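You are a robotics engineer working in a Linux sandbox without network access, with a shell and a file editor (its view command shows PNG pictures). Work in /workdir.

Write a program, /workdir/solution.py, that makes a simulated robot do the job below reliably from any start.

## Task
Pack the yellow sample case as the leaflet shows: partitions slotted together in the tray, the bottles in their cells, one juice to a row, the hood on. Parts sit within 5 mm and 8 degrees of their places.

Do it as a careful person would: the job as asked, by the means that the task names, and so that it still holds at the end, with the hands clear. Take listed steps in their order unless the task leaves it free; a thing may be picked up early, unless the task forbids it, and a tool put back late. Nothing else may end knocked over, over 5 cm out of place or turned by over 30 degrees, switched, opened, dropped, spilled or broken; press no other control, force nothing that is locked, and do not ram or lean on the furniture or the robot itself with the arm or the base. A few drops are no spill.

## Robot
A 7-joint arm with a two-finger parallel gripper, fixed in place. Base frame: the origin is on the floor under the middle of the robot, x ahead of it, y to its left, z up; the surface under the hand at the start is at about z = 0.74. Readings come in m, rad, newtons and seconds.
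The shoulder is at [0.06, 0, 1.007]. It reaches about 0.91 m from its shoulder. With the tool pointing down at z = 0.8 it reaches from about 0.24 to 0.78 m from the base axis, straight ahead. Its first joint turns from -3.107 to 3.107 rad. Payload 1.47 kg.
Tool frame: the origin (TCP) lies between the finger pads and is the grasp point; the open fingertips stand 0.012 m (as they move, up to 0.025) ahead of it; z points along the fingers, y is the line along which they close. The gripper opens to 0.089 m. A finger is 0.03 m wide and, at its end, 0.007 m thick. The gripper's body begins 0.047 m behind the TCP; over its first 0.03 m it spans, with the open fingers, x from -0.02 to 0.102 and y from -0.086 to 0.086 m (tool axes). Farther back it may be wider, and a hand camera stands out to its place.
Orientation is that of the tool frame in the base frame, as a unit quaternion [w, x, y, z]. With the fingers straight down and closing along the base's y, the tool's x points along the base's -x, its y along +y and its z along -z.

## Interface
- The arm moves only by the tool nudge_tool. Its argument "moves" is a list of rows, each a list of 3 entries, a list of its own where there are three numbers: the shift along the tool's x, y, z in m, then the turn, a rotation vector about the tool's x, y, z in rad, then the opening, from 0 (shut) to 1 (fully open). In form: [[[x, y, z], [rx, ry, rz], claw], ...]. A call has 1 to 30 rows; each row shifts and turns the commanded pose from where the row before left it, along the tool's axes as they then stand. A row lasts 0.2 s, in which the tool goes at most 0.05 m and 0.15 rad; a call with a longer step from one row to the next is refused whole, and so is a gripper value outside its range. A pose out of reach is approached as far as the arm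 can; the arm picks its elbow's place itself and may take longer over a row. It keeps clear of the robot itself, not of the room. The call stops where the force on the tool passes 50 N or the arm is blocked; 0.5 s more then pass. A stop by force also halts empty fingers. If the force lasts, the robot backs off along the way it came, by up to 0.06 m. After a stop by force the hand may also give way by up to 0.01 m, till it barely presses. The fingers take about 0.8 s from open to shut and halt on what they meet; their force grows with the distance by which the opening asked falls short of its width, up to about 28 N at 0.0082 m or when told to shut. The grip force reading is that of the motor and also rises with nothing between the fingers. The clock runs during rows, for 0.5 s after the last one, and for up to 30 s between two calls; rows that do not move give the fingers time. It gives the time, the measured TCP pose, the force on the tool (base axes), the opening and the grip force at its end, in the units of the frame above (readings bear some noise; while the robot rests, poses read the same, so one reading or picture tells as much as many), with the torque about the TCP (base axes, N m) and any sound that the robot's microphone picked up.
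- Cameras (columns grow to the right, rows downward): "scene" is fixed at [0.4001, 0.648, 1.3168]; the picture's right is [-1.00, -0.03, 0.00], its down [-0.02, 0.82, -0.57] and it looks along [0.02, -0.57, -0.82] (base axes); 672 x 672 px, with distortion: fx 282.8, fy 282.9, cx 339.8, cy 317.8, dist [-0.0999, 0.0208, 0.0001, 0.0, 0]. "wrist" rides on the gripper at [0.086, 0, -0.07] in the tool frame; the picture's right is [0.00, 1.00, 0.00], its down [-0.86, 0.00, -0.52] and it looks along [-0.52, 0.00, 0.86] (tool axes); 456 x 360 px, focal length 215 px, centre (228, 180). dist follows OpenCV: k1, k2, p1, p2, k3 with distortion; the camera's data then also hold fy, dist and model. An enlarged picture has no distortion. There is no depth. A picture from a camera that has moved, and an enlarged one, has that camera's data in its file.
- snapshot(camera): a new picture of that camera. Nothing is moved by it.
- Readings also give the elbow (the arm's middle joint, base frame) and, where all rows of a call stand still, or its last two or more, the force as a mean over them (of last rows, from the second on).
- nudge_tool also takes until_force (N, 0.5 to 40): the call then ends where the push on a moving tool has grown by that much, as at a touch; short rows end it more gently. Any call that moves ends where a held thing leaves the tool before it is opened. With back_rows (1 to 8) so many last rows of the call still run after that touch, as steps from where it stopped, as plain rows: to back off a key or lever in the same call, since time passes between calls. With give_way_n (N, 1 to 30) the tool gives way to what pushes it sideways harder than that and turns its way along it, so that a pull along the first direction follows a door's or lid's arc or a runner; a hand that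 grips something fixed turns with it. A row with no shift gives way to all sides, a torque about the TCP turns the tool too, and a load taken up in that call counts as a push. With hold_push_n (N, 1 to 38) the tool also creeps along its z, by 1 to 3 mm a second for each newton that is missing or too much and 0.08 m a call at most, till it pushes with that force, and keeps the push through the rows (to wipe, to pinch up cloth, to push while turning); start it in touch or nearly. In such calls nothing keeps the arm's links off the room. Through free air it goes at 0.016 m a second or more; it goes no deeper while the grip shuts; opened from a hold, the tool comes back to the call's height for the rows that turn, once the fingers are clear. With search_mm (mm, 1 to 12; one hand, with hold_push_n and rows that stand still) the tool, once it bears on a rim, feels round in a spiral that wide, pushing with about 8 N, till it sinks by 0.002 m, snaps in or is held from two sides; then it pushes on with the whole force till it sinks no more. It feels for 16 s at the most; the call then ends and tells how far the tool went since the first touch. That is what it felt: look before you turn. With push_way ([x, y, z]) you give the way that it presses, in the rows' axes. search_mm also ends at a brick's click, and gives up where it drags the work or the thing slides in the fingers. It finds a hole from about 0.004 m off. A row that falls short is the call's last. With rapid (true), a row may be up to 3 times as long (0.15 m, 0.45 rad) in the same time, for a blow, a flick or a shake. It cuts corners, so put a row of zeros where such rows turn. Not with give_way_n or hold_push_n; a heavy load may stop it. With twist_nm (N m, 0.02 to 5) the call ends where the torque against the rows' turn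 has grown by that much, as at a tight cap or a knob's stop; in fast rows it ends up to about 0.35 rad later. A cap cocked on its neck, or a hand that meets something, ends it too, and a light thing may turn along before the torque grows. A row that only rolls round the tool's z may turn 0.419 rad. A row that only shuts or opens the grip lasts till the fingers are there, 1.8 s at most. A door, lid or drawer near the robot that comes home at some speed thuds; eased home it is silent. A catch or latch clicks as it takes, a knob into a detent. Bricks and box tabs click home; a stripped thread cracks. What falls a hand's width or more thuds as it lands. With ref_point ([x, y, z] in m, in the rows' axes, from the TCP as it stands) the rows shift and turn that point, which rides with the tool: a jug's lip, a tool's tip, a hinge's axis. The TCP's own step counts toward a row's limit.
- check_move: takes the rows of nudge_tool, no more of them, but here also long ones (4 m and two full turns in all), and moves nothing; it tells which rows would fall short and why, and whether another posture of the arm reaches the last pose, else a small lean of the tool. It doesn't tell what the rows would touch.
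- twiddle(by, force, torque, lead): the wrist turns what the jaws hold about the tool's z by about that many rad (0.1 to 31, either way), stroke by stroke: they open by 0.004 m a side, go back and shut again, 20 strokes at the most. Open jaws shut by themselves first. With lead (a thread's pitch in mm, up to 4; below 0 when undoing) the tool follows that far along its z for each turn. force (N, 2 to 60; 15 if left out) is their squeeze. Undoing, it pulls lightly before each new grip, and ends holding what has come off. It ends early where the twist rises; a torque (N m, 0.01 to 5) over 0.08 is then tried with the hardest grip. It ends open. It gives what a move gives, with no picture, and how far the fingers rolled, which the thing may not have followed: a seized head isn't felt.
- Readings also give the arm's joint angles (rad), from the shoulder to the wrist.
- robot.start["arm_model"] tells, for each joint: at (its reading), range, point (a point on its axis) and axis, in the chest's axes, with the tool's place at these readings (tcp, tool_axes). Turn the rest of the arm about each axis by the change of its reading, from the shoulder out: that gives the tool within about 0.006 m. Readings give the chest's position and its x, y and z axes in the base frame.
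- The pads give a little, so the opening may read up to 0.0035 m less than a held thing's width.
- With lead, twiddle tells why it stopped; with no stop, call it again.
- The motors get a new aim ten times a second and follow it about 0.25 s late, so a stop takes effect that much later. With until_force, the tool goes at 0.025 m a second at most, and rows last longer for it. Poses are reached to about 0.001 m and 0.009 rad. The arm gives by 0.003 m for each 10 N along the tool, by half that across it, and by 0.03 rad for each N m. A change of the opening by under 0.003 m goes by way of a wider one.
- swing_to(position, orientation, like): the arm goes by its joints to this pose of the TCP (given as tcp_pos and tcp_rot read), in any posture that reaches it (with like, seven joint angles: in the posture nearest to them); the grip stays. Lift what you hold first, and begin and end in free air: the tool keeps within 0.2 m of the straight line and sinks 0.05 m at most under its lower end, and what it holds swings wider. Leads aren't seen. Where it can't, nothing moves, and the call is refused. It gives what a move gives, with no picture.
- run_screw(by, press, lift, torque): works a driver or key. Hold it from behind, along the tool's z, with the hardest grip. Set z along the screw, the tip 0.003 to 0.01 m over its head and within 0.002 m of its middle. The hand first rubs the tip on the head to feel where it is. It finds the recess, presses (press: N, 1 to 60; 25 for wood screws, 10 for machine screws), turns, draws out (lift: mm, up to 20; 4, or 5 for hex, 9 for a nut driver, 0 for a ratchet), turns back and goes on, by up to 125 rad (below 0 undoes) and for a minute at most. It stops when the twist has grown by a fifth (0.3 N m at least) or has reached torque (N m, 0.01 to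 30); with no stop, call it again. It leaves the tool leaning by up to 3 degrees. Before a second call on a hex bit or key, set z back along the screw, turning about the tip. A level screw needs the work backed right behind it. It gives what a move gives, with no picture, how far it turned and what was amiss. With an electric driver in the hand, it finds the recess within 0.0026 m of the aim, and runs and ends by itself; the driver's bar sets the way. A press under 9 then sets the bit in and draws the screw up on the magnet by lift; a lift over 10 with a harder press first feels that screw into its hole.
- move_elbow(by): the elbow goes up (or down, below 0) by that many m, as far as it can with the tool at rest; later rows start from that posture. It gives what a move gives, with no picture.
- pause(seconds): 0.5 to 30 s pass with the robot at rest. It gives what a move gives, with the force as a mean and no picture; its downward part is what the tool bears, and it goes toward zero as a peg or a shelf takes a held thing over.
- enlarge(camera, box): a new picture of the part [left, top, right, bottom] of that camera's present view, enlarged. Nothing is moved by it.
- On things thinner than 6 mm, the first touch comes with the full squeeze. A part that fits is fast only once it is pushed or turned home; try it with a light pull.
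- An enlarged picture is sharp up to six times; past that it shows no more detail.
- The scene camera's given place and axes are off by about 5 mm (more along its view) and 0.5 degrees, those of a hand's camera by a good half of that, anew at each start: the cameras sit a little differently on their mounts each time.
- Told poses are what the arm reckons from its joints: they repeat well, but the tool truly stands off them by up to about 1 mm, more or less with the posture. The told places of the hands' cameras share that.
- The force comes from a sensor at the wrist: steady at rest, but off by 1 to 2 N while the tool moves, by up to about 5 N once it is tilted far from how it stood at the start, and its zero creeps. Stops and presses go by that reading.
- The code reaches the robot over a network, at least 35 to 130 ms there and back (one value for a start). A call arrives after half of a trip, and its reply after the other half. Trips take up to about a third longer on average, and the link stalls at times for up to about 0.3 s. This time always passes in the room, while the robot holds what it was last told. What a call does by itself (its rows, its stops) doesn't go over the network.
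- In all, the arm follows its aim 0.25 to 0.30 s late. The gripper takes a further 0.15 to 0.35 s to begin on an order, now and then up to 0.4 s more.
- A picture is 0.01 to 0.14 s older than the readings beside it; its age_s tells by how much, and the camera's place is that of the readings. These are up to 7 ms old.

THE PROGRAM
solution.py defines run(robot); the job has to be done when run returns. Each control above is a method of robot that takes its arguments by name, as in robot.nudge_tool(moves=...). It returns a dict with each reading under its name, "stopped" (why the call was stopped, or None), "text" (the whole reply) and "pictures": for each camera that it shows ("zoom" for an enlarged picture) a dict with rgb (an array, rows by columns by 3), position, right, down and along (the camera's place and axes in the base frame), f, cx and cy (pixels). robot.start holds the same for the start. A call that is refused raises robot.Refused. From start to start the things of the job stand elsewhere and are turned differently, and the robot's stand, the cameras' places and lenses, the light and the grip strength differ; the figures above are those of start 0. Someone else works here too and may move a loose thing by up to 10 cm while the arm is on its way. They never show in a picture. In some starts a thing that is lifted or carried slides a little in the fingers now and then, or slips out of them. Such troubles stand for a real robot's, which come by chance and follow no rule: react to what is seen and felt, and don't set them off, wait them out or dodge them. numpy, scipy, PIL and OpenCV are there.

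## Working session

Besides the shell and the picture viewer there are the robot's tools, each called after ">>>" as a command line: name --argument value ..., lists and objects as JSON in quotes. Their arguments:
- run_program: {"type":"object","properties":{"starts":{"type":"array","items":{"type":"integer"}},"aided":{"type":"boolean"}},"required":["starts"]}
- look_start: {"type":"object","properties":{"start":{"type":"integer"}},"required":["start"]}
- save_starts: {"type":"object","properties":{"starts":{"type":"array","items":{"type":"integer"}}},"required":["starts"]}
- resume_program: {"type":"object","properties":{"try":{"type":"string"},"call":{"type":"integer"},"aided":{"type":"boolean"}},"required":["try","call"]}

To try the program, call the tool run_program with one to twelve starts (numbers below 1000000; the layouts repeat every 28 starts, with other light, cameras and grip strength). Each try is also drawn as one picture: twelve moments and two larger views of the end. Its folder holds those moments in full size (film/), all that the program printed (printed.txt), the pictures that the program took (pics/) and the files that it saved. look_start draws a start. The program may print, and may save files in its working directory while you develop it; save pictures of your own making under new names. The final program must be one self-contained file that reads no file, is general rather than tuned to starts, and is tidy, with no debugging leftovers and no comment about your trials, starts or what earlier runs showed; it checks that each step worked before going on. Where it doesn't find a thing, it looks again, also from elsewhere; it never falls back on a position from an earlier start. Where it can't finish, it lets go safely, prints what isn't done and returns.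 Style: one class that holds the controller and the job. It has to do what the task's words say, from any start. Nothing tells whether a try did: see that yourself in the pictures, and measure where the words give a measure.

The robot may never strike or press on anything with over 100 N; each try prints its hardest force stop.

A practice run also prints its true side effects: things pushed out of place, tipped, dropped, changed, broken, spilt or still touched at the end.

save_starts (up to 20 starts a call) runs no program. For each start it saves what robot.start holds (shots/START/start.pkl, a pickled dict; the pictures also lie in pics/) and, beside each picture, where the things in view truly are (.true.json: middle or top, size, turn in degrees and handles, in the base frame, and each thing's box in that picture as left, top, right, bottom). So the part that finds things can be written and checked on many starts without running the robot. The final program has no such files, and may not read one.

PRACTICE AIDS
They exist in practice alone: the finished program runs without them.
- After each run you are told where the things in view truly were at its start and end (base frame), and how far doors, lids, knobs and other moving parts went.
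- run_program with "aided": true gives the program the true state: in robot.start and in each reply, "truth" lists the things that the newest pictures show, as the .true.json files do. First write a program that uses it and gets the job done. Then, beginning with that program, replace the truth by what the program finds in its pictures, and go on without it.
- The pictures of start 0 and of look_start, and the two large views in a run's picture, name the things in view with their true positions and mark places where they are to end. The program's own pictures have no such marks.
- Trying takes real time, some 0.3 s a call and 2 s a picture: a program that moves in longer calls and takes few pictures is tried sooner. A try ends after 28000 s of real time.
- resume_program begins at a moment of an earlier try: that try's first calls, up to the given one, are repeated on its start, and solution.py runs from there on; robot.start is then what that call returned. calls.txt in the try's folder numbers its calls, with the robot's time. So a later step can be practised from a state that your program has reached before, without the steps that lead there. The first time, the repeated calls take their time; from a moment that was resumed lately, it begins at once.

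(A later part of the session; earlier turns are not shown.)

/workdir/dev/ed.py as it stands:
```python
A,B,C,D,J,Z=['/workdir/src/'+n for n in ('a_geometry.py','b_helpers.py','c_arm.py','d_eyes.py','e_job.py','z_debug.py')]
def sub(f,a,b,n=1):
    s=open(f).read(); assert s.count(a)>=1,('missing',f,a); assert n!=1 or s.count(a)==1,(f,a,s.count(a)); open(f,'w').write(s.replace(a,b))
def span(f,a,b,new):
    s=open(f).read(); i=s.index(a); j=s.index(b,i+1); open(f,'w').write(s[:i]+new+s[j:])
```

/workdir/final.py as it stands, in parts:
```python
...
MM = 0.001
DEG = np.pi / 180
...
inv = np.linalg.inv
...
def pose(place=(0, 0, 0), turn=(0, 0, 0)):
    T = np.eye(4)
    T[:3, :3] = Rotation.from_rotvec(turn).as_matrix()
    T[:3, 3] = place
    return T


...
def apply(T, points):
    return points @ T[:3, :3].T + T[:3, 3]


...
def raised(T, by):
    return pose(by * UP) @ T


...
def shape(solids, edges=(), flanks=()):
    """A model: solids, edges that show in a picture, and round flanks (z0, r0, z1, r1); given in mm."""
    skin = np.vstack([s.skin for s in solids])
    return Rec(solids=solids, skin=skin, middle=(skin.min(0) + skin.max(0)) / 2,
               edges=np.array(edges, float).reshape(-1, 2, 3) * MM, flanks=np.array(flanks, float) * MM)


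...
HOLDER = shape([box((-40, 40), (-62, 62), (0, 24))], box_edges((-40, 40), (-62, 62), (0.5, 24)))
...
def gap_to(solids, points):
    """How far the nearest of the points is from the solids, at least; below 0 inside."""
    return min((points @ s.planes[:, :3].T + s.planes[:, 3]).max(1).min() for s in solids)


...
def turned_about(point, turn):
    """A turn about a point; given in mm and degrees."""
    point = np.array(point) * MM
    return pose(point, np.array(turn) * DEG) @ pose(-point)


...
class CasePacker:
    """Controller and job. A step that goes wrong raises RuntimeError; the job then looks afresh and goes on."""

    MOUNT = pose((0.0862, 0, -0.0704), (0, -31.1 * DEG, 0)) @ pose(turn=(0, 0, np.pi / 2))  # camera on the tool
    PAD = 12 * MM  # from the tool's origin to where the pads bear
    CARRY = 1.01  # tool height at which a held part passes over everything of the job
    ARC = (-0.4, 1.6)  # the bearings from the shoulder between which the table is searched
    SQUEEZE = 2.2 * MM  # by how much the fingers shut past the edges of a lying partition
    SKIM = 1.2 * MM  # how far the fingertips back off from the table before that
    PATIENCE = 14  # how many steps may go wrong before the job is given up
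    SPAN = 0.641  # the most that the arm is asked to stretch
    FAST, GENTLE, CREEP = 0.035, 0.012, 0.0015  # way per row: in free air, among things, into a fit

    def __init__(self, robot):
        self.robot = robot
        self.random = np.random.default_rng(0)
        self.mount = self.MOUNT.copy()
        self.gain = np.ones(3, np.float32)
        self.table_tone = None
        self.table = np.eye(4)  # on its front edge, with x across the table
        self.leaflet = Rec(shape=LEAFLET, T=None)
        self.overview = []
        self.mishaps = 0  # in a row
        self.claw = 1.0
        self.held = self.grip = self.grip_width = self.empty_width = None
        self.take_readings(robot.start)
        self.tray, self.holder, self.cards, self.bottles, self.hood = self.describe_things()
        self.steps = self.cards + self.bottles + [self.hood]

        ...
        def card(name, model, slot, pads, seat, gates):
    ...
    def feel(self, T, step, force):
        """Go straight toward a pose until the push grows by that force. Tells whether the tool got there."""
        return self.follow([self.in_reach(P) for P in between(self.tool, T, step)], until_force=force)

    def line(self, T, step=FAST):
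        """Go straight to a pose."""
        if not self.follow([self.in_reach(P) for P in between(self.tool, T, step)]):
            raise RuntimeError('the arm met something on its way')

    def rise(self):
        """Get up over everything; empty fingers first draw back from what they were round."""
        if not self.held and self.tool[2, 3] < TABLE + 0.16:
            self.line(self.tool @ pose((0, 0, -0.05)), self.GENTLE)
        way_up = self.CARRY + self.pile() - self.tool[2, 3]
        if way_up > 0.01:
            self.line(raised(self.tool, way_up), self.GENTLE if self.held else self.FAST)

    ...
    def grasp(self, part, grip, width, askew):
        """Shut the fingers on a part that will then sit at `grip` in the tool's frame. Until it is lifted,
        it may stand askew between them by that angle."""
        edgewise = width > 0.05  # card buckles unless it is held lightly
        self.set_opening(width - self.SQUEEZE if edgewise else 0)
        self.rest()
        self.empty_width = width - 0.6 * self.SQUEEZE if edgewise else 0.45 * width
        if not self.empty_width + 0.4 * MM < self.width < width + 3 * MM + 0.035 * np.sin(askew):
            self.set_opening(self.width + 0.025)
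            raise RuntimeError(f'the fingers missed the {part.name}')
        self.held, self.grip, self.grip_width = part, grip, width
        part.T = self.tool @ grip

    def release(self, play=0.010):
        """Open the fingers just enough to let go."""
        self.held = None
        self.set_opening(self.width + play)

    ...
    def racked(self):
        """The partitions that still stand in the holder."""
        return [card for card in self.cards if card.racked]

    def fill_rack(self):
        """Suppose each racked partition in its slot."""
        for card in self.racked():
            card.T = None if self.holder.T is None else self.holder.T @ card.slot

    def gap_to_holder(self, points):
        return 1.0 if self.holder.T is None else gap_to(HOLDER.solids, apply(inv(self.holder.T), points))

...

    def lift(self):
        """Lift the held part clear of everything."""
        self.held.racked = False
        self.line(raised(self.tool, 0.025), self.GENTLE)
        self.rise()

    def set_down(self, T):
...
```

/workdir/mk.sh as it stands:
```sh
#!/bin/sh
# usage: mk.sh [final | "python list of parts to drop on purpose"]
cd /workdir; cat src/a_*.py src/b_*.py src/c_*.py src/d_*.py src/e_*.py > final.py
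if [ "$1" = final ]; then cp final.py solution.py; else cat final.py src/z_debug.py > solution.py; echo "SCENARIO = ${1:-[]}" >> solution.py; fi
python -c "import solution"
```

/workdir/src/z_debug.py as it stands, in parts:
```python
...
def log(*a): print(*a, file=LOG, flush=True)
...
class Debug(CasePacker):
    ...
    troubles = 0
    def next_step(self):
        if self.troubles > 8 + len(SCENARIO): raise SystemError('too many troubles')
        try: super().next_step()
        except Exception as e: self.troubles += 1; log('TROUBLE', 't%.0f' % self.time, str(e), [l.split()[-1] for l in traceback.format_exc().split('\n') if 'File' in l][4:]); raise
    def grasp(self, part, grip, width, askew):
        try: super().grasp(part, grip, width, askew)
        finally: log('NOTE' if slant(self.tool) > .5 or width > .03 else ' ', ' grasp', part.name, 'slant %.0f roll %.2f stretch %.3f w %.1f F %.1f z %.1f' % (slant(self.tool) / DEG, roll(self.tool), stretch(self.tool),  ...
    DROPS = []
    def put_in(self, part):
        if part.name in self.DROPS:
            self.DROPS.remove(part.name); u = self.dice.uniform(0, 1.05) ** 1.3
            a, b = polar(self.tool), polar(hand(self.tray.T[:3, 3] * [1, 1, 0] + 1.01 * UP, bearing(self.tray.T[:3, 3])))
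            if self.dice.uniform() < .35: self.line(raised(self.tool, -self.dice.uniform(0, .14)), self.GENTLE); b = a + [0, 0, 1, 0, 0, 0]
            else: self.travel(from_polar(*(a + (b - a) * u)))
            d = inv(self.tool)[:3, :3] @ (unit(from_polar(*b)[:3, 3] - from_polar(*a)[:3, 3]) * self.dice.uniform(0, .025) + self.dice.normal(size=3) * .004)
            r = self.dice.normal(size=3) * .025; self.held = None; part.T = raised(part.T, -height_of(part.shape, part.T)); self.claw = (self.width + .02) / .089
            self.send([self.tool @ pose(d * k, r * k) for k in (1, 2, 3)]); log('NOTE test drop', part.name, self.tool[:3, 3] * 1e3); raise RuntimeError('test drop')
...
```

```bash
cd /workdir && PYTHONPATH=dev python - <<'E'
from ed import *
sub(C, """        self.held = self.grip = self.grip_width = self.empty_width = None
""", """        self.held = self.grip = self.grip_width = self.empty_width = self.tare = None
""")
sub(C, """        edgewise = width > 0.05  # card buckles unless it is held lightly
""", """        self.tare = self.rest()
        edgewise = width > 0.05  # card buckles unless it is held lightly
""")
sub(C, """    PATIENCE = 14""", """    HEAVY = 0.85  # newtons: more than a partition weighs, less than the holder
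    PATIENCE = 14""")
sub(J, '''    def lift(self):
        """Lift the held part clear of everything."""
        self.held.racked = False
        self.line(raised(self.tool, 0.025), self.GENTLE)
        self.rise()
''', '''    def draw_from_slot(self, card):
        """Draw the held partition out of the holder. If the holder's weight comes along, the two have cocked:
        they are set back, and the partition is leant a little toward the holder's middle."""
        inward = np.copysign(2, card.T[:3, 1] @ (card.T - self.holder.T)[:3, 3])
        for _ in range(4):
            self.line(raised(self.tool, 0.025), self.GENTLE)
            if self.tare - self.rest() < self.HEAVY:
                return
            self.feel(raised(self.tool, -0.025), 0.004, 3)
            self.line(card.T @ turned_about((0, 0, 9), (inward, 0, 0)) @ inv(self.grip), self.CREEP)
        self.release()
        card.racked = True
        raise RuntimeError(f'the {card.name} sticks in the holder')

    def lift(self):
        """Lift the held part clear of everything."""
        part = self.held
        part.racked = False
        if part.tint == 'brown' and self.gap_to_holder(apply(part.T, part.shape.skin)) < -8 * MM:
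            self.draw_from_slot(part)
        else:
            self.line(raised(self.tool, 0.025), self.GENTLE)
        self.rise()
''')
sub(Z, """    DROPS = []
""", """    weighing = False
    def rest(self):
        r = super().rest()
        if self.weighing: log('WEIGH', self.held.name, '%.2f' % (self.tare - r))
        return r
    def draw_from_slot(self, card):
        if '^' in SCENARIO:
            out = -np.copysign(self.dice.uniform(1, 3), card.T[:3, 1] @ (card.T - self.holder.T)[:3, 3]); log('NOTE test cock %.1f' % out)
            self.line(card.T @ turned_about((0, 0, 9), (out, 0, 0)) @ inv(self.grip), self.CREEP)
        self.weighing = True
        try: super().draw_from_slot(card)
        finally: self.weighing = False
    DROPS = []
""")
E
./mk.sh "['^','!orange bottle 1']"; awk 'length>120' final.py; python -c "
import final as f, numpy as np
for m in (f.LONG,f.SHORT):
    for y in (48,0,-48): print(f.gap_to(f.HOLDER.solids, f.apply(f.pose((0,y*f.MM,6*f.MM)), m.skin)))
"
```

```text
-0.011333333333333334
-0.011333333333333334
-0.011333333333333334
-0.011333333333333334
-0.011333333333333334
-0.011333333333333334
```

>>> run_program --starts '[441,442,443,444,445,446,447,448,449,450,451,452]' --aided true

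```text
start 441: the program ran to its end; ended at 290 s after 223 calls; force stops 0; side effects: none; picture: runs/062_start441/film.png
truly, at the start (base frame, m): shelf tray middle [0.533, 0.139, 0.765], turned -180.0 degrees; long partition middle [0.605, 0.425, 0.786], turned -118.0 degrees; short partition middle [0.521, 0.47, 0.786], turned -118.0 degrees; short partition middle [0.563, 0.448, 0.786], turned -118.0 degrees; orange juice bottle middle [0.455, 0.602, 0.796], turned -75.0 degrees; orange juice bottle middle [0.518, 0.329, 0.796], turned -24.0 degrees; orange juice bottle middle [0.539, 0.562, 0.796], turned 69.0 degrees; apple juice bottle middle [0.677, 0.071, 0.796], turned -36.0 degrees; apple juice bottle middle [0.661, 0.256, 0.796], turned 31.0 degrees; apple juice bottle middle [0.442, 0.036, 0.796], turned -50.0 degrees; case hood middle [0.591, -0.114, 0.805], turned -64.0 degrees
truly, at the end (base frame, m): shelf tray middle [0.534, 0.138, 0.765], turned -180.0 degrees; long partition middle [0.535, 0.138, 0.783], turned -179.0 degrees; short partition middle [0.511, 0.138, 0.783], turned -90.0 degrees; short partition middle [0.558, 0.139, 0.783], turned -89.0 degrees; orange juice bottle middle [0.455, 0.602, 0.796], turned -75.0 degrees; orange juice bottle middle [0.518, 0.329, 0.796], turned -24.0 degrees; orange juice bottle middle [0.539, 0.562, 0.796], turned 69.0 degrees; apple juice bottle middle [0.677, 0.071, 0.796], turned -36.0 degrees; apple juice bottle middle [0.661, 0.256, 0.796], turned 31.0 degrees; apple juice bottle middle [0.442, 0.036, 0.796], turned -50.0 degrees; case hood middle [0.591, -0.114, 0.805], turned -64.0 degrees; leaflet middle [0.888, 0.172, 0.873], turned -79.0 degrees; partition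 holder middle [0.563, 0.448, 0.752], turned -118.0 degrees
the short partition 2 slipped out of the fingers; looking again
stop

start 442: the program ran to its end; ended at 208 s after 175 calls; force stops 0; side effects: none; picture: runs/062_start442/film.png
truly, at the start (base frame, m): shelf tray middle [0.207, 0.586, 0.765], turned 53.0 degrees; long partition middle [0.093, 0.732, 0.786], turned -58.0 degrees; short partition middle [0.011, 0.68, 0.786], turned -58.0 degrees; short partition middle [0.052, 0.706, 0.786], turned -58.0 degrees; orange juice bottle middle [0.382, 0.613, 0.796], turned -128.0 degrees; orange juice bottle middle [0.178, 0.748, 0.796], turned -68.0 degrees; orange juice bottle middle [0.447, 0.482, 0.796], turned 133.0 degrees; apple juice bottle middle [0.277, 0.406, 0.796], turned -166.0 degrees; apple juice bottle middle [0.363, 0.458, 0.796], turned -61.0 degrees; apple juice bottle middle [0.401, 0.535, 0.796], turned 171.0 degrees; case hood middle [0.563, 0.342, 0.805], turned -81.0 degrees
truly, at the end (base frame, m): shelf tray middle [0.208, 0.586, 0.765], turned 54.0 degrees; long partition middle [0.207, 0.586, 0.783], turned -126.0 degrees; short partition middle [0.221, 0.605, 0.783], turned -36.0 degrees; short partition middle [0.194, 0.566, 0.783], turned -36.0 degrees; orange juice bottle middle [0.382, 0.613, 0.796], turned -128.0 degrees; orange juice bottle middle [0.178, 0.748, 0.796], turned -68.0 degrees; orange juice bottle middle [0.447, 0.482, 0.796], turned 133.0 degrees; apple juice bottle middle [0.277, 0.406, 0.796], turned -166.0 degrees; apple juice bottle middle [0.363, 0.458, 0.796], turned -61.0 degrees; apple juice bottle middle [0.401, 0.535, 0.796], turned 171.0 degrees; case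 hood middle [0.563, 0.342, 0.805], turned -81.0 degrees; leaflet middle [0.467, 0.748, 0.873], turned -48.0 degrees; partition holder middle [0.049, 0.704, 0.752], turned -59.0 degrees
stop

start 443: the program ran to its end; ended at 236 s after 174 calls; force stops 0; side effects: none; picture: runs/062_start443/film.png
truly, at the start (base frame, m): shelf tray middle [0.568, 0.236, 0.765], turned 51.0 degrees; long partition middle [0.504, 0.541, 0.786], turned -53.0 degrees; short partition middle [0.428, 0.483, 0.786], turned -53.0 degrees; short partition middle [0.466, 0.512, 0.786], turned -53.0 degrees; orange juice bottle middle [0.473, 0.097, 0.796], turned -157.0 degrees; orange juice bottle middle [0.549, 0.39, 0.796], turned 130.0 degrees; orange juice bottle middle [0.651, 0.508, 0.796], turned 117.0 degrees; apple juice bottle middle [0.389, 0.08, 0.796], turned -110.0 degrees; apple juice bottle middle [0.631, 0.369, 0.796], turned 168.0 degrees; apple juice bottle middle [0.414, 0.264, 0.796], turned -96.0 degrees; case hood middle [0.55, -0.046, 0.805], turned 178.0 degrees
truly, at the end (base frame, m): shelf tray middle [0.568, 0.237, 0.765], turned 51.0 degrees; long partition middle [0.568, 0.237, 0.783], turned -129.0 degrees; short partition middle [0.583, 0.255, 0.783], turned 140.0 degrees; short partition middle [0.553, 0.218, 0.783], turned 141.0 degrees; orange juice bottle middle [0.473, 0.097, 0.796], turned -157.0 degrees; orange juice bottle middle [0.549, 0.39, 0.796], turned 130.0 degrees; orange juice bottle middle [0.651, 0.508, 0.796], turned 117.0 degrees; apple juice bottle middle [0.389, 0.08, 0.796], turned -110.0 degrees; apple juice bottle middle [0.631, 0.369, 0.796], turned 168.0 degrees; apple juice bottle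 middle [0.414, 0.264, 0.796], turned -96.0 degrees; case hood middle [0.55, -0.046, 0.805], turned 178.0 degrees; leaflet middle [0.829, 0.295, 0.873], turned -97.0 degrees; partition holder middle [0.464, 0.511, 0.752], turned -53.0 degrees
stop

start 444: the program ran to its end; ended at 214 s after 175 calls; force stops 0; side effects: none; picture: runs/062_start444/film.png
truly, at the start (base frame, m): shelf tray middle [0.327, 0.339, 0.765], turned 46.0 degrees; long partition middle [0.201, 0.466, 0.786], turned -45.0 degrees; short partition middle [0.133, 0.399, 0.786], turned -45.0 degrees; short partition middle [0.167, 0.432, 0.786], turned -45.0 degrees; orange juice bottle middle [0.394, 0.448, 0.796], turned 105.0 degrees; orange juice bottle middle [0.466, 0.312, 0.796], turned 98.0 degrees; orange juice bottle middle [0.324, 0.616, 0.796], turned -119.0 degrees; apple juice bottle middle [0.344, 0.187, 0.796], turned 109.0 degrees; apple juice bottle middle [0.438, 0.106, 0.796], turned 11.0 degrees; apple juice bottle middle [0.416, 0.249, 0.796], turned 38.0 degrees; case hood middle [0.689, 0.089, 0.805], turned -88.0 degrees
truly, at the end (base frame, m): shelf tray middle [0.327, 0.339, 0.765], turned 46.0 degrees; long partition middle [0.326, 0.338, 0.783], turned -134.0 degrees; short partition middle [0.343, 0.355, 0.783], turned -44.0 degrees; short partition middle [0.31, 0.321, 0.783], turned -45.0 degrees; orange juice bottle middle [0.394, 0.448, 0.796], turned 105.0 degrees; orange juice bottle middle [0.466, 0.312, 0.796], turned 98.0 degrees; orange juice bottle middle [0.324, 0.616, 0.796], turned -119.0 degrees; apple juice bottle middle [0.344, 0.187, 0.796], turned 109.0 degrees; apple juice bottle middle [0.438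, 0.106, 0.796], turned 11.0 degrees; apple juice bottle middle [0.416, 0.249, 0.796], turned 38.0 degrees; case hood middle [0.689, 0.089, 0.805], turned -88.0 degrees; partition holder middle [0.165, 0.43, 0.752], turned -46.0 degrees; leaflet middle [0.61, 0.502, 0.873], turned -50.0 degrees
stop

start 445: the program ran to its end; ended at 324 s after 231 calls; force stops 0; side effects: none; picture: runs/062_start445/film.png
truly, at the start (base frame, m): shelf tray middle [0.485, 0.177, 0.765], turned 146.0 degrees; long partition middle [0.626, 0.535, 0.786], turned -81.0 degrees; short partition middle [0.531, 0.52, 0.786], turned -81.0 degrees; short partition middle [0.579, 0.528, 0.786], turned -81.0 degrees; orange juice bottle middle [0.456, 0.541, 0.796], turned 177.0 degrees; orange juice bottle middle [0.619, 0.351, 0.796], turned -92.0 degrees; orange juice bottle middle [0.451, 0.349, 0.796], turned 120.0 degrees; apple juice bottle middle [0.659, 0.1, 0.796], turned 163.0 degrees; apple juice bottle middle [0.517, 0.035, 0.796], turned -103.0 degrees; apple juice bottle middle [0.39, 0.002, 0.796], turned -42.0 degrees; case hood middle [0.546, -0.1, 0.805], turned -99.0 degrees
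truly, at the end (base frame, m): shelf tray middle [0.484, 0.176, 0.765], turned 146.0 degrees; long partition middle [0.485, 0.176, 0.783], turned 146.0 degrees; short partition middle [0.472, 0.509, 0.765], turned 63.0 degrees; short partition middle [0.465, 0.19, 0.783], turned -124.0 degrees; orange juice bottle middle [0.619, 0.351, 0.796], turned -92.0 degrees; orange juice bottle middle [0.451, 0.349, 0.796], turned 120.0 degrees; apple juice bottle middle [0.659, 0.1, 0.796], turned 163.0 degrees; apple juice bottle middle [0.517, 0.035, 0.796], turned -103.0 degrees; apple juice bottle middle [0.39, 0.002, 0.796], turned -42.0 degrees; case hood middle [0.546, -0.1, 0.805], turned -99.0 degrees; partition holder middle [0.471, 0.53, 0.752], turned 68.0 degrees
the arm fell short of a pose; looking again
the arm fell short of a pose; looking again
the arm fell short of a pose; looking again
the arm fell short of a pose; looking again
the arm fell short of a pose; looking again
the arm fell short of a pose; looking again
the arm fell short of a pose; looking again
the arm fell short of a pose; looking again
the arm fell short of a pose; looking again
the arm fell short of a pose; looking again
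the arm fell short of a pose; looking again
the arm fell short of a pose; looking again
the arm fell short of a pose; looking again
the arm fell short of a pose; looking again
the arm fell short of a pose; looking again
the arm fell short of a pose; looking again
the arm fell short of a pose; looking again
the arm fell short of a pose; looking again
the arm fell short of a pose; looking again
the arm fell short of a pose; looking again
the arm fell short of a pose; looking again
the arm fell short of a pose; looking again
the arm fell short of a pose; looking again
Not done: short partition 2, orange bottle 1, orange bottle 2, orange bottle 3, apple bottle 1, apple bottle 2, apple bottle 3, hood

start 446: the program ran to its end; ended at 220 s after 175 calls; force stops 0; side effects: none; picture: runs/062_start446/film.png
truly, at the start (base frame, m): shelf tray middle [0.387, 0.506, 0.765], turned 113.0 degrees; long partition middle [0.155, 0.72, 0.786], turned -50.0 degrees; short partition middle [0.081, 0.658, 0.786], turned -50.0 degrees; short partition middle [0.118, 0.689, 0.786], turned -50.0 degrees; orange juice bottle middle [0.431, 0.351, 0.796], turned -15.0 degrees; orange juice bottle middle [0.167, 0.437, 0.796], turned 44.0 degrees; orange juice bottle middle [0.268, 0.615, 0.796], turned 93.0 degrees; apple juice bottle middle [0.381, 0.273, 0.796], turned -146.0 degrees; apple juice bottle middle [0.229, 0.377, 0.796], turned -125.0 degrees; apple juice bottle middle [0.274, 0.442, 0.796], turned 48.0 degrees; case hood middle [0.519, 0.086, 0.805], turned -30.0 degrees; partition holder middle [0.117, 0.688, 0.752], turned -50.0 degrees
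truly, at the end (base frame, m): shelf tray middle [0.387, 0.506, 0.765], turned 113.0 degrees; long partition middle [0.387, 0.505, 0.783], turned -67.0 degrees; short partition middle [0.378, 0.528, 0.783], turned -157.0 degrees; short partition middle [0.396, 0.484, 0.783], turned -157.0 degrees; orange juice bottle middle [0.431, 0.351, 0.796], turned -15.0 degrees; orange juice bottle middle [0.167, 0.437, 0.796], turned 44.0 degrees; orange juice bottle middle [0.268, 0.615, 0.796], turned 93.0 degrees; apple juice bottle middle [0.381, 0.273, 0.796], turned -146.0 degrees; apple juice bottle middle [0.229, 0.377, 0.796], turned -125.0 degrees; apple juice bottle middle [0.274, 0.442, 0.796], turned 48.0 degrees; case hood middle [0.519, 0.086, 0.805], turned -30.0 degrees; leaflet middle [0.545, 0.663, 0.873], turned -36.0 degrees; partition holder middle [0.116, 0.687, 0.752], turned -51.0 degrees
stop

start 447: the program ran to its end; ended at 229 s after 175 calls; force stops 0; side effects: none; picture: runs/062_start447/film.png
truly, at the start (base frame, m): shelf tray middle [0.318, 0.623, 0.765], turned -67.0 degrees; long partition middle [0.097, 0.711, 0.786], turned -51.0 degrees; short partition middle [0.022, 0.651, 0.786], turned -51.0 degrees; short partition middle [0.06, 0.681, 0.786], turned -51.0 degrees; orange juice bottle middle [0.1, 0.527, 0.796], turned -132.0 degrees; orange juice bottle middle [0.168, 0.498, 0.796], turned -142.0 degrees; orange juice bottle middle [0.222, 0.46, 0.796], turned 56.0 degrees; apple juice bottle middle [0.381, 0.461, 0.796], turned -128.0 degrees; apple juice bottle middle [0.356, 0.251, 0.796], turned -64.0 degrees; apple juice bottle middle [0.465, 0.187, 0.796], turned 38.0 degrees; case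 hood middle [0.521, 0.404, 0.805], turned -149.0 degrees
truly, at the end (base frame, m): shelf tray middle [0.317, 0.623, 0.765], turned -67.0 degrees; long partition middle [0.317, 0.622, 0.783], turned -67.0 degrees; short partition middle [0.307, 0.644, 0.783], turned -157.0 degrees; short partition middle [0.327, 0.601, 0.783], turned -157.0 degrees; orange juice bottle middle [0.1, 0.527, 0.796], turned -132.0 degrees; orange juice bottle middle [0.168, 0.498, 0.796], turned -142.0 degrees; orange juice bottle middle [0.222, 0.46, 0.796], turned 56.0 degrees; apple juice bottle middle [0.381, 0.461, 0.796], turned -128.0 degrees; apple juice bottle middle [0.356, 0.251, 0.796], turned -64.0 degrees; apple juice bottle middle [0.465, 0.187, 0.796], turned 38.0 degrees; case hood middle [0.521, 0.404, 0.805], turned -149.0 degrees; leaflet middle [0.425, 0.825, 0.873], turned -43.0 degrees; partition holder middle [0.058, 0.68, 0.752], turned -51.0 degrees
stop

start 448: the program ran to its end; ended at 230 s after 175 calls; force stops 0; side effects: none; picture: runs/062_start448/film.png
truly, at the start (base frame, m): shelf tray middle [0.403, 0.342, 0.765], turned 60.0 degrees; long partition middle [0.467, 0.562, 0.786], turned -73.0 degrees; short partition middle [0.375, 0.533, 0.786], turned -73.0 degrees; short partition middle [0.421, 0.548, 0.786], turned -73.0 degrees; orange juice bottle middle [0.642, 0.581, 0.796], turned 164.0 degrees; orange juice bottle middle [0.582, 0.263, 0.796], turned 8.0 degrees; orange juice bottle middle [0.542, 0.524, 0.796], turned -170.0 degrees; apple juice bottle middle [0.399, 0.082, 0.796], turned -124.0 degrees; apple juice bottle middle [0.59, 0.13, 0.796], turned -64.0 degrees; apple juice bottle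 middle [0.511, 0.11, 0.796], turned 177.0 degrees; case hood middle [0.498, -0.127, 0.805], turned 78.0 degrees; leaflet middle [0.765, 0.142, 0.873], turned -91.0 degrees
truly, at the end (base frame, m): shelf tray middle [0.402, 0.343, 0.765], turned 60.0 degrees; long partition middle [0.402, 0.343, 0.783], turned -120.0 degrees; short partition middle [0.414, 0.364, 0.783], turned 150.0 degrees; short partition middle [0.39, 0.323, 0.783], turned 150.0 degrees; orange juice bottle middle [0.642, 0.581, 0.796], turned 164.0 degrees; orange juice bottle middle [0.582, 0.263, 0.796], turned 8.0 degrees; orange juice bottle middle [0.542, 0.524, 0.796], turned -170.0 degrees; apple juice bottle middle [0.399, 0.082, 0.796], turned -124.0 degrees; apple juice bottle middle [0.511, 0.11, 0.796], turned 177.0 degrees; case hood middle [0.498, -0.127, 0.805], turned 78.0 degrees; partition holder middle [0.418, 0.547, 0.752], turned -73.0 degrees; leaflet middle [0.765, 0.142, 0.873], turned -91.0 degrees
stop

start 449: the program ran to its end; ended at 281 s after 203 calls; force stops 0; side effects: none; picture: runs/062_start449/film.png
truly, at the start (base frame, m): shelf tray middle [0.353, 0.504, 0.765], turned -52.0 degrees; long partition middle [0.173, 0.758, 0.786], turned -43.0 degrees; short partition middle [0.108, 0.687, 0.786], turned -43.0 degrees; short partition middle [0.14, 0.722, 0.786], turned -43.0 degrees; orange juice bottle middle [0.475, 0.371, 0.796], turned 122.0 degrees; orange juice bottle middle [0.201, 0.486, 0.796], turned 94.0 degrees; orange juice bottle middle [0.106, 0.553, 0.796], turned -49.0 degrees; apple juice bottle middle [0.325, 0.377, 0.796], turned 63.0 degrees; apple juice bottle middle [0.181, 0.569, 0.796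], turned 26.0 degrees; apple juice bottle middle [0.309, 0.671, 0.796], turned -132.0 degrees; case hood middle [0.598, 0.271, 0.805], turned -4.0 degrees
truly, at the end (base frame, m): shelf tray middle [0.352, 0.503, 0.765], turned -52.0 degrees; long partition middle [0.353, 0.502, 0.783], turned -52.0 degrees; short partition middle [0.338, 0.521, 0.783], turned -143.0 degrees; short partition middle [0.367, 0.483, 0.783], turned -142.0 degrees; orange juice bottle middle [0.475, 0.371, 0.796], turned 122.0 degrees; orange juice bottle middle [0.201, 0.486, 0.796], turned 94.0 degrees; orange juice bottle middle [0.105, 0.551, 0.796], turned -45.0 degrees; apple juice bottle middle [0.325, 0.377, 0.796], turned 63.0 degrees; apple juice bottle middle [0.181, 0.569, 0.796], turned 26.0 degrees; apple juice bottle middle [0.309, 0.671, 0.796], turned -132.0 degrees; case hood middle [0.598, 0.271, 0.805], turned -4.0 degrees; leaflet middle [0.525, 0.7, 0.873], turned -45.0 degrees; partition holder middle [0.077, 0.647, 0.752], turned 137.0 degrees
stop

start 450: the program ran to its end; ended at 258 s after 204 calls; force stops 0; side effects: none; picture: runs/062_start450/film.png
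truly, at the start (base frame, m): shelf tray middle [0.291, 0.499, 0.765], turned -42.0 degrees; long partition middle [0.129, 0.791, 0.786], turned -34.0 degrees; short partition middle [0.076, 0.711, 0.786], turned -34.0 degrees; short partition middle [0.102, 0.751, 0.786], turned -34.0 degrees; orange juice bottle middle [0.227, 0.621, 0.796], turned 168.0 degrees; orange juice bottle middle [0.247, 0.372, 0.796], turned 20.0 degrees; orange juice bottle middle [0.104, 0.603, 0.796], turned -86.0 degrees; apple juice bottle middle [0.375, 0.178, 0.796], turned 14.0 degrees; apple juice bottle middle [0.432, 0.454, 0.796], turned -95.0 degrees; apple juice bottle middle [0.373, 0.289, 0.796], turned 126.0 degrees; case hood middle [0.583, 0.286, 0.805], turned 121.0 degrees
truly, at the end (base frame, m): shelf tray middle [0.29, 0.498, 0.765], turned -42.0 degrees; long partition middle [0.29, 0.498, 0.783], turned -42.0 degrees; short partition middle [0.048, 0.665, 0.765], turned 105.0 degrees; short partition middle [0.308, 0.482, 0.783], turned -132.0 degrees; orange juice bottle middle [0.227, 0.621, 0.796], turned 168.0 degrees; orange juice bottle middle [0.247, 0.372, 0.796], turned 20.0 degrees; orange juice bottle middle [0.104, 0.603, 0.796], turned -86.0 degrees; apple juice bottle middle [0.375, 0.178, 0.796], turned 14.0 degrees; apple juice bottle middle [0.432, 0.454, 0.796], turned -95.0 degrees; apple juice bottle middle [0.373, 0.289, 0.796], turned 126.0 degrees; case hood middle [0.583, 0.286, 0.805], turned 121.0 degrees; partition holder middle [0.03, 0.676, 0.752], turned 109.0 degrees
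the arm fell short of a pose; looking again
the arm fell short of a pose; looking again
the arm fell short of a pose; looking again
the arm fell short of a pose; looking again
the arm fell short of a pose; looking again
the arm fell short of a pose; looking again
the arm fell short of a pose; looking again
the arm fell short of a pose; looking again
the arm fell short of a pose; looking again
the arm fell short of a pose; looking again
the arm fell short of a pose; looking again
the arm fell short of a pose; looking again
the arm fell short of a pose; looking again
the arm fell short of a pose; looking again
the arm fell short of a pose; looking again
the arm fell short of a pose; looking again
the arm fell short of a pose; looking again
the arm fell short of a pose; looking again
the arm fell short of a pose; looking again
the arm fell short of a pose; looking again
the arm fell short of a pose; looking again
the arm fell short of a pose; looking again
the arm fell short of a pose; looking again
Not done: short partition 2, orange bottle 1, orange bottle 2, orange bottle 3, apple bottle 1, apple bottle 2, apple bottle 3, hood

start 451: the program ran to its end; ended at 208 s after 175 calls; force stops 0; side effects: none; picture: runs/062_start451/film.png
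truly, at the start (base frame, m): shelf tray middle [0.458, 0.208, 0.765], turned -179.0 degrees; long partition middle [0.47, 0.419, 0.786], turned -81.0 degrees; short partition middle [0.375, 0.404, 0.786], turned -81.0 degrees; short partition middle [0.423, 0.412, 0.786], turned -81.0 degrees; orange juice bottle middle [0.599, 0.371, 0.796], turned 64.0 degrees; orange juice bottle middle [0.614, 0.173, 0.796], turned -7.0 degrees; orange juice bottle middle [0.492, 0.302, 0.796], turned 94.0 degrees; apple juice bottle middle [0.58, 0.078, 0.796], turned -84.0 degrees; apple juice bottle middle [0.336, 0.093, 0.796], turned -54.0 degrees; apple juice bottle middle [0.486, 0.058, 0.796], turned -79.0 degrees; case hood middle [0.431, -0.138, 0.805], turned 42.0 degrees
truly, at the end (base frame, m): shelf tray middle [0.459, 0.209, 0.765], turned -179.0 degrees; long partition middle [0.458, 0.209, 0.783], turned -179.0 degrees; short partition middle [0.481, 0.209, 0.783], turned -88.0 degrees; short partition middle [0.434, 0.208, 0.783], turned -89.0 degrees; orange juice bottle middle [0.599, 0.371, 0.796], turned 64.0 degrees; orange juice bottle middle [0.614, 0.173, 0.796], turned -7.0 degrees; orange juice bottle middle [0.492, 0.302, 0.796], turned 94.0 degrees; apple juice bottle middle [0.58, 0.078, 0.796], turned -84.0 degrees; apple juice bottle middle [0.336, 0.093, 0.796], turned -54.0 degrees; apple juice bottle middle [0.486, 0.058, 0.796], turned -79.0 degrees; case hood middle [0.431, -0.138, 0.805], turned 42.0 degrees; partition holder middle [0.42, 0.411, 0.752], turned -81.0 degrees; leaflet middle [0.8, 0.13, 0.873], turned -105.0 degrees
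stop

start 452: the program ran to its end; ended at 222 s after 175 calls; force stops 0; side effects: none; picture: runs/062_start452/film.png
truly, at the start (base frame, m): shelf tray middle [0.35, 0.48, 0.765], turned 46.0 degrees; long partition middle [0.043, 0.733, 0.786], turned -28.0 degrees; short partition middle [-0.002, 0.649, 0.786], turned -28.0 degrees; short partition middle [0.02, 0.691, 0.786], turned -28.0 degrees; orange juice bottle middle [0.169, 0.52, 0.796], turned 163.0 degrees; orange juice bottle middle [0.204, 0.589, 0.796], turned 37.0 degrees; orange juice bottle middle [0.201, 0.43, 0.796], turned 111.0 degrees; apple juice bottle middle [0.329, 0.259, 0.796], turned 67.0 degrees; apple juice bottle middle [0.267, 0.319, 0.796], turned -61.0 degrees; apple juice bottle middle [0.461, 0.306, 0.796], turned -68.0 degrees; case hood middle [0.466, 0.154, 0.805], turned -46.0 degrees
truly, at the end (base frame, m): shelf tray middle [0.349, 0.479, 0.765], turned 45.0 degrees; long partition middle [0.349, 0.479, 0.783], turned -135.0 degrees; short partition middle [0.333, 0.463, 0.783], turned -45.0 degrees; short partition middle [0.366, 0.496, 0.783], turned -45.0 degrees; orange juice bottle middle [0.169, 0.52, 0.796], turned 163.0 degrees; orange juice bottle middle [0.204, 0.589, 0.796], turned 37.0 degrees; orange juice bottle middle [0.201, 0.43, 0.796], turned 111.0 degrees; apple juice bottle middle [0.329, 0.259, 0.796], turned 67.0 degrees; apple juice bottle middle [0.267, 0.319, 0.796], turned -61.0 degrees; apple juice bottle middle [0.461, 0.306, 0.796], turned -68.0 degrees; case hood middle [0.466, 0.154, 0.805], turned -46.0 degrees; leaflet middle [0.476, 0.705, 0.873], turned -46.0 degrees; partition holder middle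 [0.02, 0.69, 0.752], turned -28.0 degrees
stop
```

```bash
cd /workdir && for s in 441 442 443 444 445 446 447 448 449 450 451 452; do echo "$s: $(grep -E 'WEIGH|test cock' runs/062_start$s/log.txt | awk '{printf "%s ", ($1=="WEIGH"? $NF : "|c"$NF)}')"; done; for s in 445 449 450; do echo == $s; awk '/PACK short partition 2/{f=1} f' runs/062_start$s/log.txt | cut -c1-220 | head -32; done
```

```text
441: |c1.7 -0.10 |c-2.3 0.20 |c-2.2 0.00 |c-1.2 -0.20 
442: |c2.5 0.30 |c-2.6 0.00 |c-1.1 0.10 
443: |c2.7 0.30 |c-2.3 -0.50 |c-3.0 0.30 
444: |c1.1 0.10 |c-1.1 0.30 |c-1.8 0.40 
445: |c1.9 0.00 |c-1.1 -0.10 |c1.0 
446: |c1.9 0.30 |c-3.0 0.00 |c-3.0 0.10 
447: |c2.3 0.30 |c2.7 0.30 |c-2.3 0.10 
448: |c1.8 0.00 |c1.6 0.00 |c-1.9 0.60 
449: |c1.0 0.20 |c-1.6 0.00 |c3.0 0.50 
450: |c2.5 0.00 |c-1.6 -0.10 |c2.4 
451: |c1.9 0.30 |c-2.6 0.20 |c-2.7 0.10 
452: |c1.1 -0.10 |c1.6 0.20 |c-1.9 0.40 
== 445
PACK short partition 2 t250
  f52 t261 holder  [39, 40] 0.91 d [-0.3 -0.4  0. ] [0.  0.  0.2] ERR [ 0.4 -0.4  0. ] yaw -0.1 tilt 0.0/0
  f53 t261 short partition 2  [39, 40] 0.16 d [-5.3 -0.   0. ] [ 1.4  0.  -0.2] ERR [ -6.1 -94.2   2.4] yaw -0.3 tilt 1.4/6
  f54 t261 short partition 2  [39, 40] 0.90 d [-0.8 -1.1  0.3] [-5.8 -0.   0. ] ERR [0.4 0.1 0.1] yaw -0.1 tilt 5.8/6
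   grasp short partition 2 slant 6 roll 0.88 stretch 0.590 w 2.9 F 24.8 z 821.5 [-0.2  0.4 -0.7] q [-0.4  0.9  0.5  1.3 -0.4  1.2 -0.7]
NOTE test cock 1.0
TROUBLE t291 the arm fell short of a pose ['fetch', 'lift', 'draw_from_slot', 'line', 'follow']
   t292 ['can: row 2 (row 2: joint 7 at its end (1 is at the shoulder); short by 0.009 m and 0.0 rad)'] [519.1 527.7 834.1] [-0.7  0.3 -0.6]
   t293 ['can: row 2 (row 2: joint 7 at its end (1 is at the shoulder); short by 0.01 m and 0.0 rad)'] [520.3 526.4 847.9] [-0.9  0.4 -0.8]
   t294 ['can: row 2 (row 2: joint 7 at its end (1 is at the shoulder); short by 0.012 m and 0.0 rad)'] [519.7 525.3 858.7] [-0.9  0.2 -0.7]
   t295 ['can: row 2 (row 2: joint 7 at its end (1 is at the shoulder); short by 0.012 m and 0.0 rad)'] [520.4 524.  869.5] [-0.4  0.4 -0.7]
   t296 ['can: row 2 (row 2: joint 7 at its end (1 is at the shoulder); short by 0.012 m and 0.0 rad)'] [521.9 522.2 881.9] [-0.6  0.1 -1.1]
   t297 ['can: row 1 (row 1: joint 7 at its end (1 is at the shoulder); short by 0.003 m and 0.0 rad)'] [521.2 522.  890.3] [-0.8  0.2 -1. ]
   t298 ['can: row 1 (row 1: joint 7 at its end (1 is at the shoulder); short by 0.004 m and 0.0 rad)'] [522.  521.  899.1] [-0.9  0.2 -1. ]
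   t299 ['can: row 1 (row 1: joint 7 at its end (1 is at the shoulder); short by 0.003 m and 0.0 rad)'] [521.3 519.5 907.4] [-0.8  0.4 -1. ]
   t300 ['can: row 1 (row 1: joint 7 at its end (1 is at the shoulder); short by 0.005 m and 0.0 rad)'] [522.  519.  914.2] [-0.6  0.3 -0.8]
   t300 ['can: row 1 (row 1: joint 7 at its end (1 is at the shoulder); short by 0.005 m and 0.0 rad)'] [521.3 518.  921.7] [-0.8  0.4 -0.9]
   t301 ['can: row 1 (row 1: joint 7 at its end (1 is at the shoulder); short by 0.004 m and 0.0 rad)'] [521.2 517.  927.7] [-0.8  0.2 -0.9]
   t302 ['can: row 1 (row 1: joint 7 at its end (1 is at the shoulder); short by 0.005 m and 0.0 rad)'] [521.1 516.5 935.5] [-0.8  0.3 -0.7]
   t303 ['can: row 1 (row 1: joint 7 at its end (1 is at the shoulder); short by 0.004 m and 0.0 rad)'] [521.1 515.4 941.3] [-0.6  0.3 -0.8]
   t304 ['can: row 1 (row 1: joint 7 at its end (1 is at the shoulder); short by 0.006 m and 0.0 rad)'] [520.3 515.5 946.9] [-0.4  0.3 -0.8]
   t304 ['can: row 1 (row 1: joint 7 at its end (1 is at the shoulder); short by 0.004 m and 0.0 rad)'] [520.8 513.5 953.4] [-0.7  0.3 -0.8]
   t305 ['can: row 1 (row 1: joint 7 at its end (1 is at the shoulder); short by 0.006 m and 0.0 rad)'] [520.4 513.7 958.5] [-0.7  0.4 -0.9]
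   t306 ['can: row 1 (row 1: joint 7 at its end (1 is at the shoulder); short by 0.004 m and 0.0 rad)'] [519.9 512.1 964.5] [-0.3  0.  -1.1]
   t307 ['can: row 1 (row 1: joint 7 at its end (1 is at the shoulder); short by 0.006 m and 0.0 rad)'] [519.2 511.5 970.3] [-0.8  0.2 -0.9]
   t308 ['can: row 1 (row 1: joint 7 at its end (1 is at the shoulder); short by 0.004 m and 0.0 rad)'] [519.4 510.2 975.6] [-0.7  0.3 -0.9]
   t309 ['can: row 1 (row 1: joint 7 at its end (1 is at the shoulder); short by 0.006 m and 0.0 rad)'] [518.9 510.3 981.8] [-0.7  0.2 -0.9]
   t310 ['can: row 1 (row 1: joint 7 at its end (1 is at the shoulder); short by 0.004 m and 0.0 rad)'] [518.2 509.5 986.9] [-0.4  0.4 -1. ]
   t310 ['can: row 1 (row 1: joint 7 at its end (1 is at the shoulder); short by 0.006 m and 0.0 rad)'] [516.9 509.5 992.3] [-0.7  0.3 -0.7]
NOTE set_down short partition 2 [432.3 483.6 742.8] tilt 30 slant 30
   t312 ['can: row 1 (row 1: joint 7 at its end (1 is at the shoulder); short by 0.004 m and 0.0 rad)'] [516.5 508.6 998. ] [-0.7  0.4 -0.6]
   t320 ['stopped in row 3: the force on the tool changed by'] [516.3 507.9 841.5] [-0.9  0.1  0.2]
== 449
PACK short partition 2 t201
  f44 t214 holder  [36, 37] 0.92 d [-0.1 -0.8  0. ] [0.  0.  0.3] ERR [ 0.4 -0.6  0. ] yaw 0.0 tilt 0.0/0
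  f45 t214 short partition 2  [36, 37] 0.11 d [-7.1  0.1 -0. ] [-7.1 -0.   0.1] ERR [ -7.3 -86.2 -11.1] yaw 0.2 tilt 7.1/6
  f46 t214 short partition 2  [36, 37] 0.88 d [ 0.6 -1.1  0.2] [-6.1 -0.1  0. ] ERR [ 0.4 -0.9 -0.2] yaw 0.1 tilt 6.1/6
   grasp short partition 2 slant 6 roll 0.88 stretch 0.588 w 2.7 F 25.0 z 821.9 [-0.2  0.   0.1] q [-0.5  1.   0.8  1.2 -0.6  1.3 -0.6]
NOTE test cock 3.0
WEIGH short partition 2 0.50
  f47 t256 short partition 2 HELD [38, 39, 40, 41] 0.97 d [-5.3  0.  -8.4] [-0.   4.7  0.1] ERR [-0.8  0.2 -3.9] yaw -0.3 tilt 5.0/5
  f48 t256 tray  [38, 39, 40, 41] 0.93 d [-0.6  0.   0. ] [ 0.   0.  -0.2] ERR [-0.  -1.3  0. ] yaw -0.5 tilt 0.0/0
  f49 t260 short partition 2 HELD [42, 43, 44, 45] 0.96 d [0.2 0.2 3.5] [ 0.   0.2 -0.1] ERR [-0.7  0.6  0.3] yaw 0.2 tilt 0.3/0
  f50 t260 tray  [42, 43, 44, 45] 0.90 d [-0.1  0.1  0. ] [ 0.  0. -0.] ERR [-0.2 -1.2  0. ] yaw -0.5 tilt 0.0/0
  lower_in True rock -0 left -0.3 [-0.1 -0.5  2.3]
  f51 t281 tray  [46] 0.81 d [ 0.4 -0.6  0. ] [0.  0.  0.3] ERR [ 0.3 -1.8  0. ] yaw -0.2 tilt 0.0/0
  f52 t281 short partition 2  [46] 0.88 d [ 0.8 -0.5  0.2] [ 0.  -0.  -0.5] ERR [-0.9 -0.1  0.2] yaw 0.3 tilt 0.0/0
== 450
PACK short partition 2 t187
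  f44 t198 holder  [36, 37] 0.92 d [ 0.2 -0.5  0. ] [0.  0.  0.3] ERR [0.8 0.3 0. ] yaw 0.4 tilt 0.0/0
  f45 t198 short partition 2  [36, 37] 0.06 d [-6.8  0.   0. ] [-1.6 -0.   0.1] ERR [ -7.5 -92.6  -2.5] yaw 0.5 tilt 1.6/6
  f46 t198 short partition 2  [36, 37] 0.88 d [-0.2 -0.9 -0.1] [-6.1 -0.1 -0. ] ERR [ 0.3  1.1 -0.2] yaw 0.3 tilt 6.1/6
   grasp short partition 2 slant 6 roll 0.98 stretch 0.587 w 2.8 F 24.8 z 821.8 [0.1 0.  0. ] q [-0.1  0.8  0.1  1.3 -0.   1.2 -1. ]
NOTE test cock 2.4
TROUBLE t228 the arm fell short of a pose ['fetch', 'lift', 'draw_from_slot', 'line', 'follow']
   t229 ['can: row 2 (row 2: joint 7 at its end (1 is at the shoulder); short by 0.009 m and 0.0 rad)'] [ 65.2 704.  835.5] [-0.4 -0.1 -0.1]
   t230 ['can: row 2 (row 2: joint 7 at its end (1 is at the shoulder); short by 0.01 m and 0.0 rad)'] [ 66.1 702.7 848.5] [-0.3 -0.7  0. ]
   t231 ['can: row 2 (row 2: joint 7 at its end (1 is at the shoulder); short by 0.012 m and 0.0 rad)'] [ 66.8 702.6 859.7] [ 0.1 -0.2 -0.2]
   t232 ['can: row 2 (row 2: joint 7 at its end (1 is at the shoulder); short by 0.012 m and 0.0 rad)'] [ 69.7 702.  870.8] [ 0.1 -0.1 -0.1]
   t233 ['can: row 2 (row 2: joint 7 at its end (1 is at the shoulder); short by 0.012 m and 0.017 rad)'] [ 71.9 701.5 883.1] [0.1 0.  0.1]
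   t234 ['can: row 1 (row 1: joint 7 at its end (1 is at the shoulder); short by 0.003 m and 0.0 rad)'] [ 72.6 700.3 890.9] [ 0.1 -0.2 -0.2]
   t235 ['can: row 1 (row 1: joint 7 at its end (1 is at the shoulder); short by 0.005 m and 0.0 rad)'] [ 73.  700.3 898.3] [ 0.2 -0.1 -0.2]
   t235 ['can: row 1 (row 1: joint 7 at its end (1 is at the shoulder); short by 0.004 m and 0.0 rad)'] [ 71.8 700.2 905.9] [ 0.1 -0.1 -0.2]
   t236 ['can: row 1 (row 1: joint 7 at its end (1 is at the shoulder); short by 0.005 m and 0.0 rad)'] [ 73.1 699.1 912.7] [ 0.2 -0.2 -0.3]
   t237 ['can: row 1 (row 1: joint 7 at its end (1 is at the shoulder); short by 0.004 m and 0.0 rad)'] [ 73.2 698.8 918.9] [ 0.   0.1 -0.1]
   t238 ['can: row 1 (row 1: joint 7 at its end (1 is at the shoulder); short by 0.005 m and 0.0 rad)'] [ 73.9 697.6 925.9] [ 0.1  0.  -0.1]
   t239 ['can: row 1 (row 1: joint 7 at its end (1 is at the shoulder); short by 0.004 m and 0.0 rad)'] [ 74.5 696.9 931.9] [ 0.4 -0.2 -0.3]
   t240 ['can: row 1 (row 1: joint 7 at its end (1 is at the shoulder); short by 0.005 m and 0.0 rad)'] [ 75.1 695.9 939.2] [ 0.1 -0.2 -0.3]
   t240 ['can: row 1 (row 1: joint 7 at its end (1 is at the shoulder); short by 0.006 m and 0.0 rad)'] [ 74.6 695.8 944.6] [0.  0.2 0.2]
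   t241 ['can: row 1 (row 1: joint 7 at its end (1 is at the shoulder); short by 0.006 m and 0.0 rad)'] [ 74.7 694.8 950.1] [ 0.  -0.2  0. ]
   t242 ['can: row 1 (row 1: joint 7 at its end (1 is at the shoulder); short by 0.006 m and 0.0 rad)'] [ 75.8 693.6 955.5] [ 0.2 -0.4 -0.3]
   t243 ['can: row 1 (row 1: joint 7 at its end (1 is at the shoulder); short by 0.006 m and 0.0 rad)'] [ 75.1 693.4 960.9] [ 0.1 -0.4  0. ]
   t244 ['can: row 1 (row 1: joint 7 at its end (1 is at the shoulder); short by 0.004 m and 0.0 rad)'] [ 76.6 692.1 966.5] [ 0.4 -0.1 -0.1]
   t244 ['can: row 1 (row 1: joint 7 at its end (1 is at the shoulder); short by 0.006 m and 0.0 rad)'] [ 76.9 692.3 971.8] [ 0.4 -0.2 -0.1]
   t245 ['can: row 1 (row 1: joint 7 at its end (1 is at the shoulder); short by 0.004 m and 0.0 rad)'] [ 76.9 691.1 977.8] [ 0.2 -0.1  0.2]
   t246 ['can: row 1 (row 1: joint 7 at its end (1 is at the shoulder); short by 0.006 m and 0.0 rad)'] [ 77.1 690.8 982.3] [ 0.3 -0.2 -0.1]
   t247 ['can: row 1 (row 1: joint 7 at its end (1 is at the shoulder); short by 0.004 m and 0.0 rad)'] [ 77.4 689.7 988.7] [-0.3 -0.3  0. ]
NOTE set_down short partition 2 [-13.1 637.5 742.8] tilt 30 slant 30
   t248 ['can: row 1 (row 1: joint 7 at its end (1 is at the shoulder); short by 0.006 m and 0.0 rad)'] [ 78.1 688.3 993.2] [ 0.3 -0.1 -0.3]
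   t254 ['stopped in row 30: the force on the tool changed b'] [ 78.9 690.2 853.6] [ 0.  -0.3  0.8]
```

```bash
cd /workdir && PYTHONPATH=dev python - <<'E'
from ed import *
s=open(J).read()
a=s.index("    def draw_from_slot"); b=s.index("    def lift(self):")
s=s[:a]+'''    def draw_from_slot(self, card):
        """Stand the held partition upright in its slot, so that it doesn't cock there, and draw it out.
        If the holder's weight comes along all the same, the two are set back and tried with a slight lean."""
        for lean in (0, 3, -3):
            righted = turned_about((0, 0, 9), (lean - np.arcsin(card.T[2, 1]) / DEG, 0, 0))
            self.line(card.T @ righted @ inv(self.grip), self.CREEP)
            self.line(raised(self.tool, 0.025), self.GENTLE)
            if self.tare - self.rest() < self.HEAVY:
                return
            self.feel(raised(self.tool, -0.025), 0.004, 3)
        self.release()
        card.racked = True
        raise RuntimeError(f'the {card.name} sticks in the holder')

'''+s[b:]
open(J,'w').write(s)
sub(D, '''        """Suppose each racked partition in its slot."""
        for card in self.racked():
            card.T = None if self.holder.T is None else self.holder.T @ card.slot
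''', '''        """Suppose each racked partition in its slot; one that is in the fingers goes with them."""
        for card in self.racked():
            if card is not self.held:
                card.T = None if self.holder.T is None else self.holder.T @ card.slot
''')
s=open(Z).read()
a=s.index("    def draw_from_slot"); b=s.index("    DROPS = []")
s=s[:a]+'''    def draw_from_slot(self, card):
        grip = self.grip; out = -np.copysign(1, card.T[:3, 1] @ (card.T - self.holder.T)[:3, 3]); now = np.arcsin(card.T[2, 1]) / DEG
        log('WEIGH lean %.1f' % (now * out))
        if '^' in SCENARIO:
            if self.dice.uniform() < .5:
                log('NOTE test cock A'); self.line(card.T @ turned_about((0, 0, 9), (out * 7 - now, 0, 0)) @ inv(self.grip), self.CREEP)
            else:
                log('NOTE test cock B'); self.grip = grip @ turned_about((0, 0, 9), (-out * 7.5, 0, 0)); card.T = self.tool @ self.grip
        self.weighing = True
        try: super().draw_from_slot(card)
        finally: self.weighing = False; self.grip = grip
'''+s[b:]
open(Z,'w').write(s)
E
./mk.sh "['^','!orange bottle 1']"; awk 'length>120' final.py
```

```text
(no output)
```

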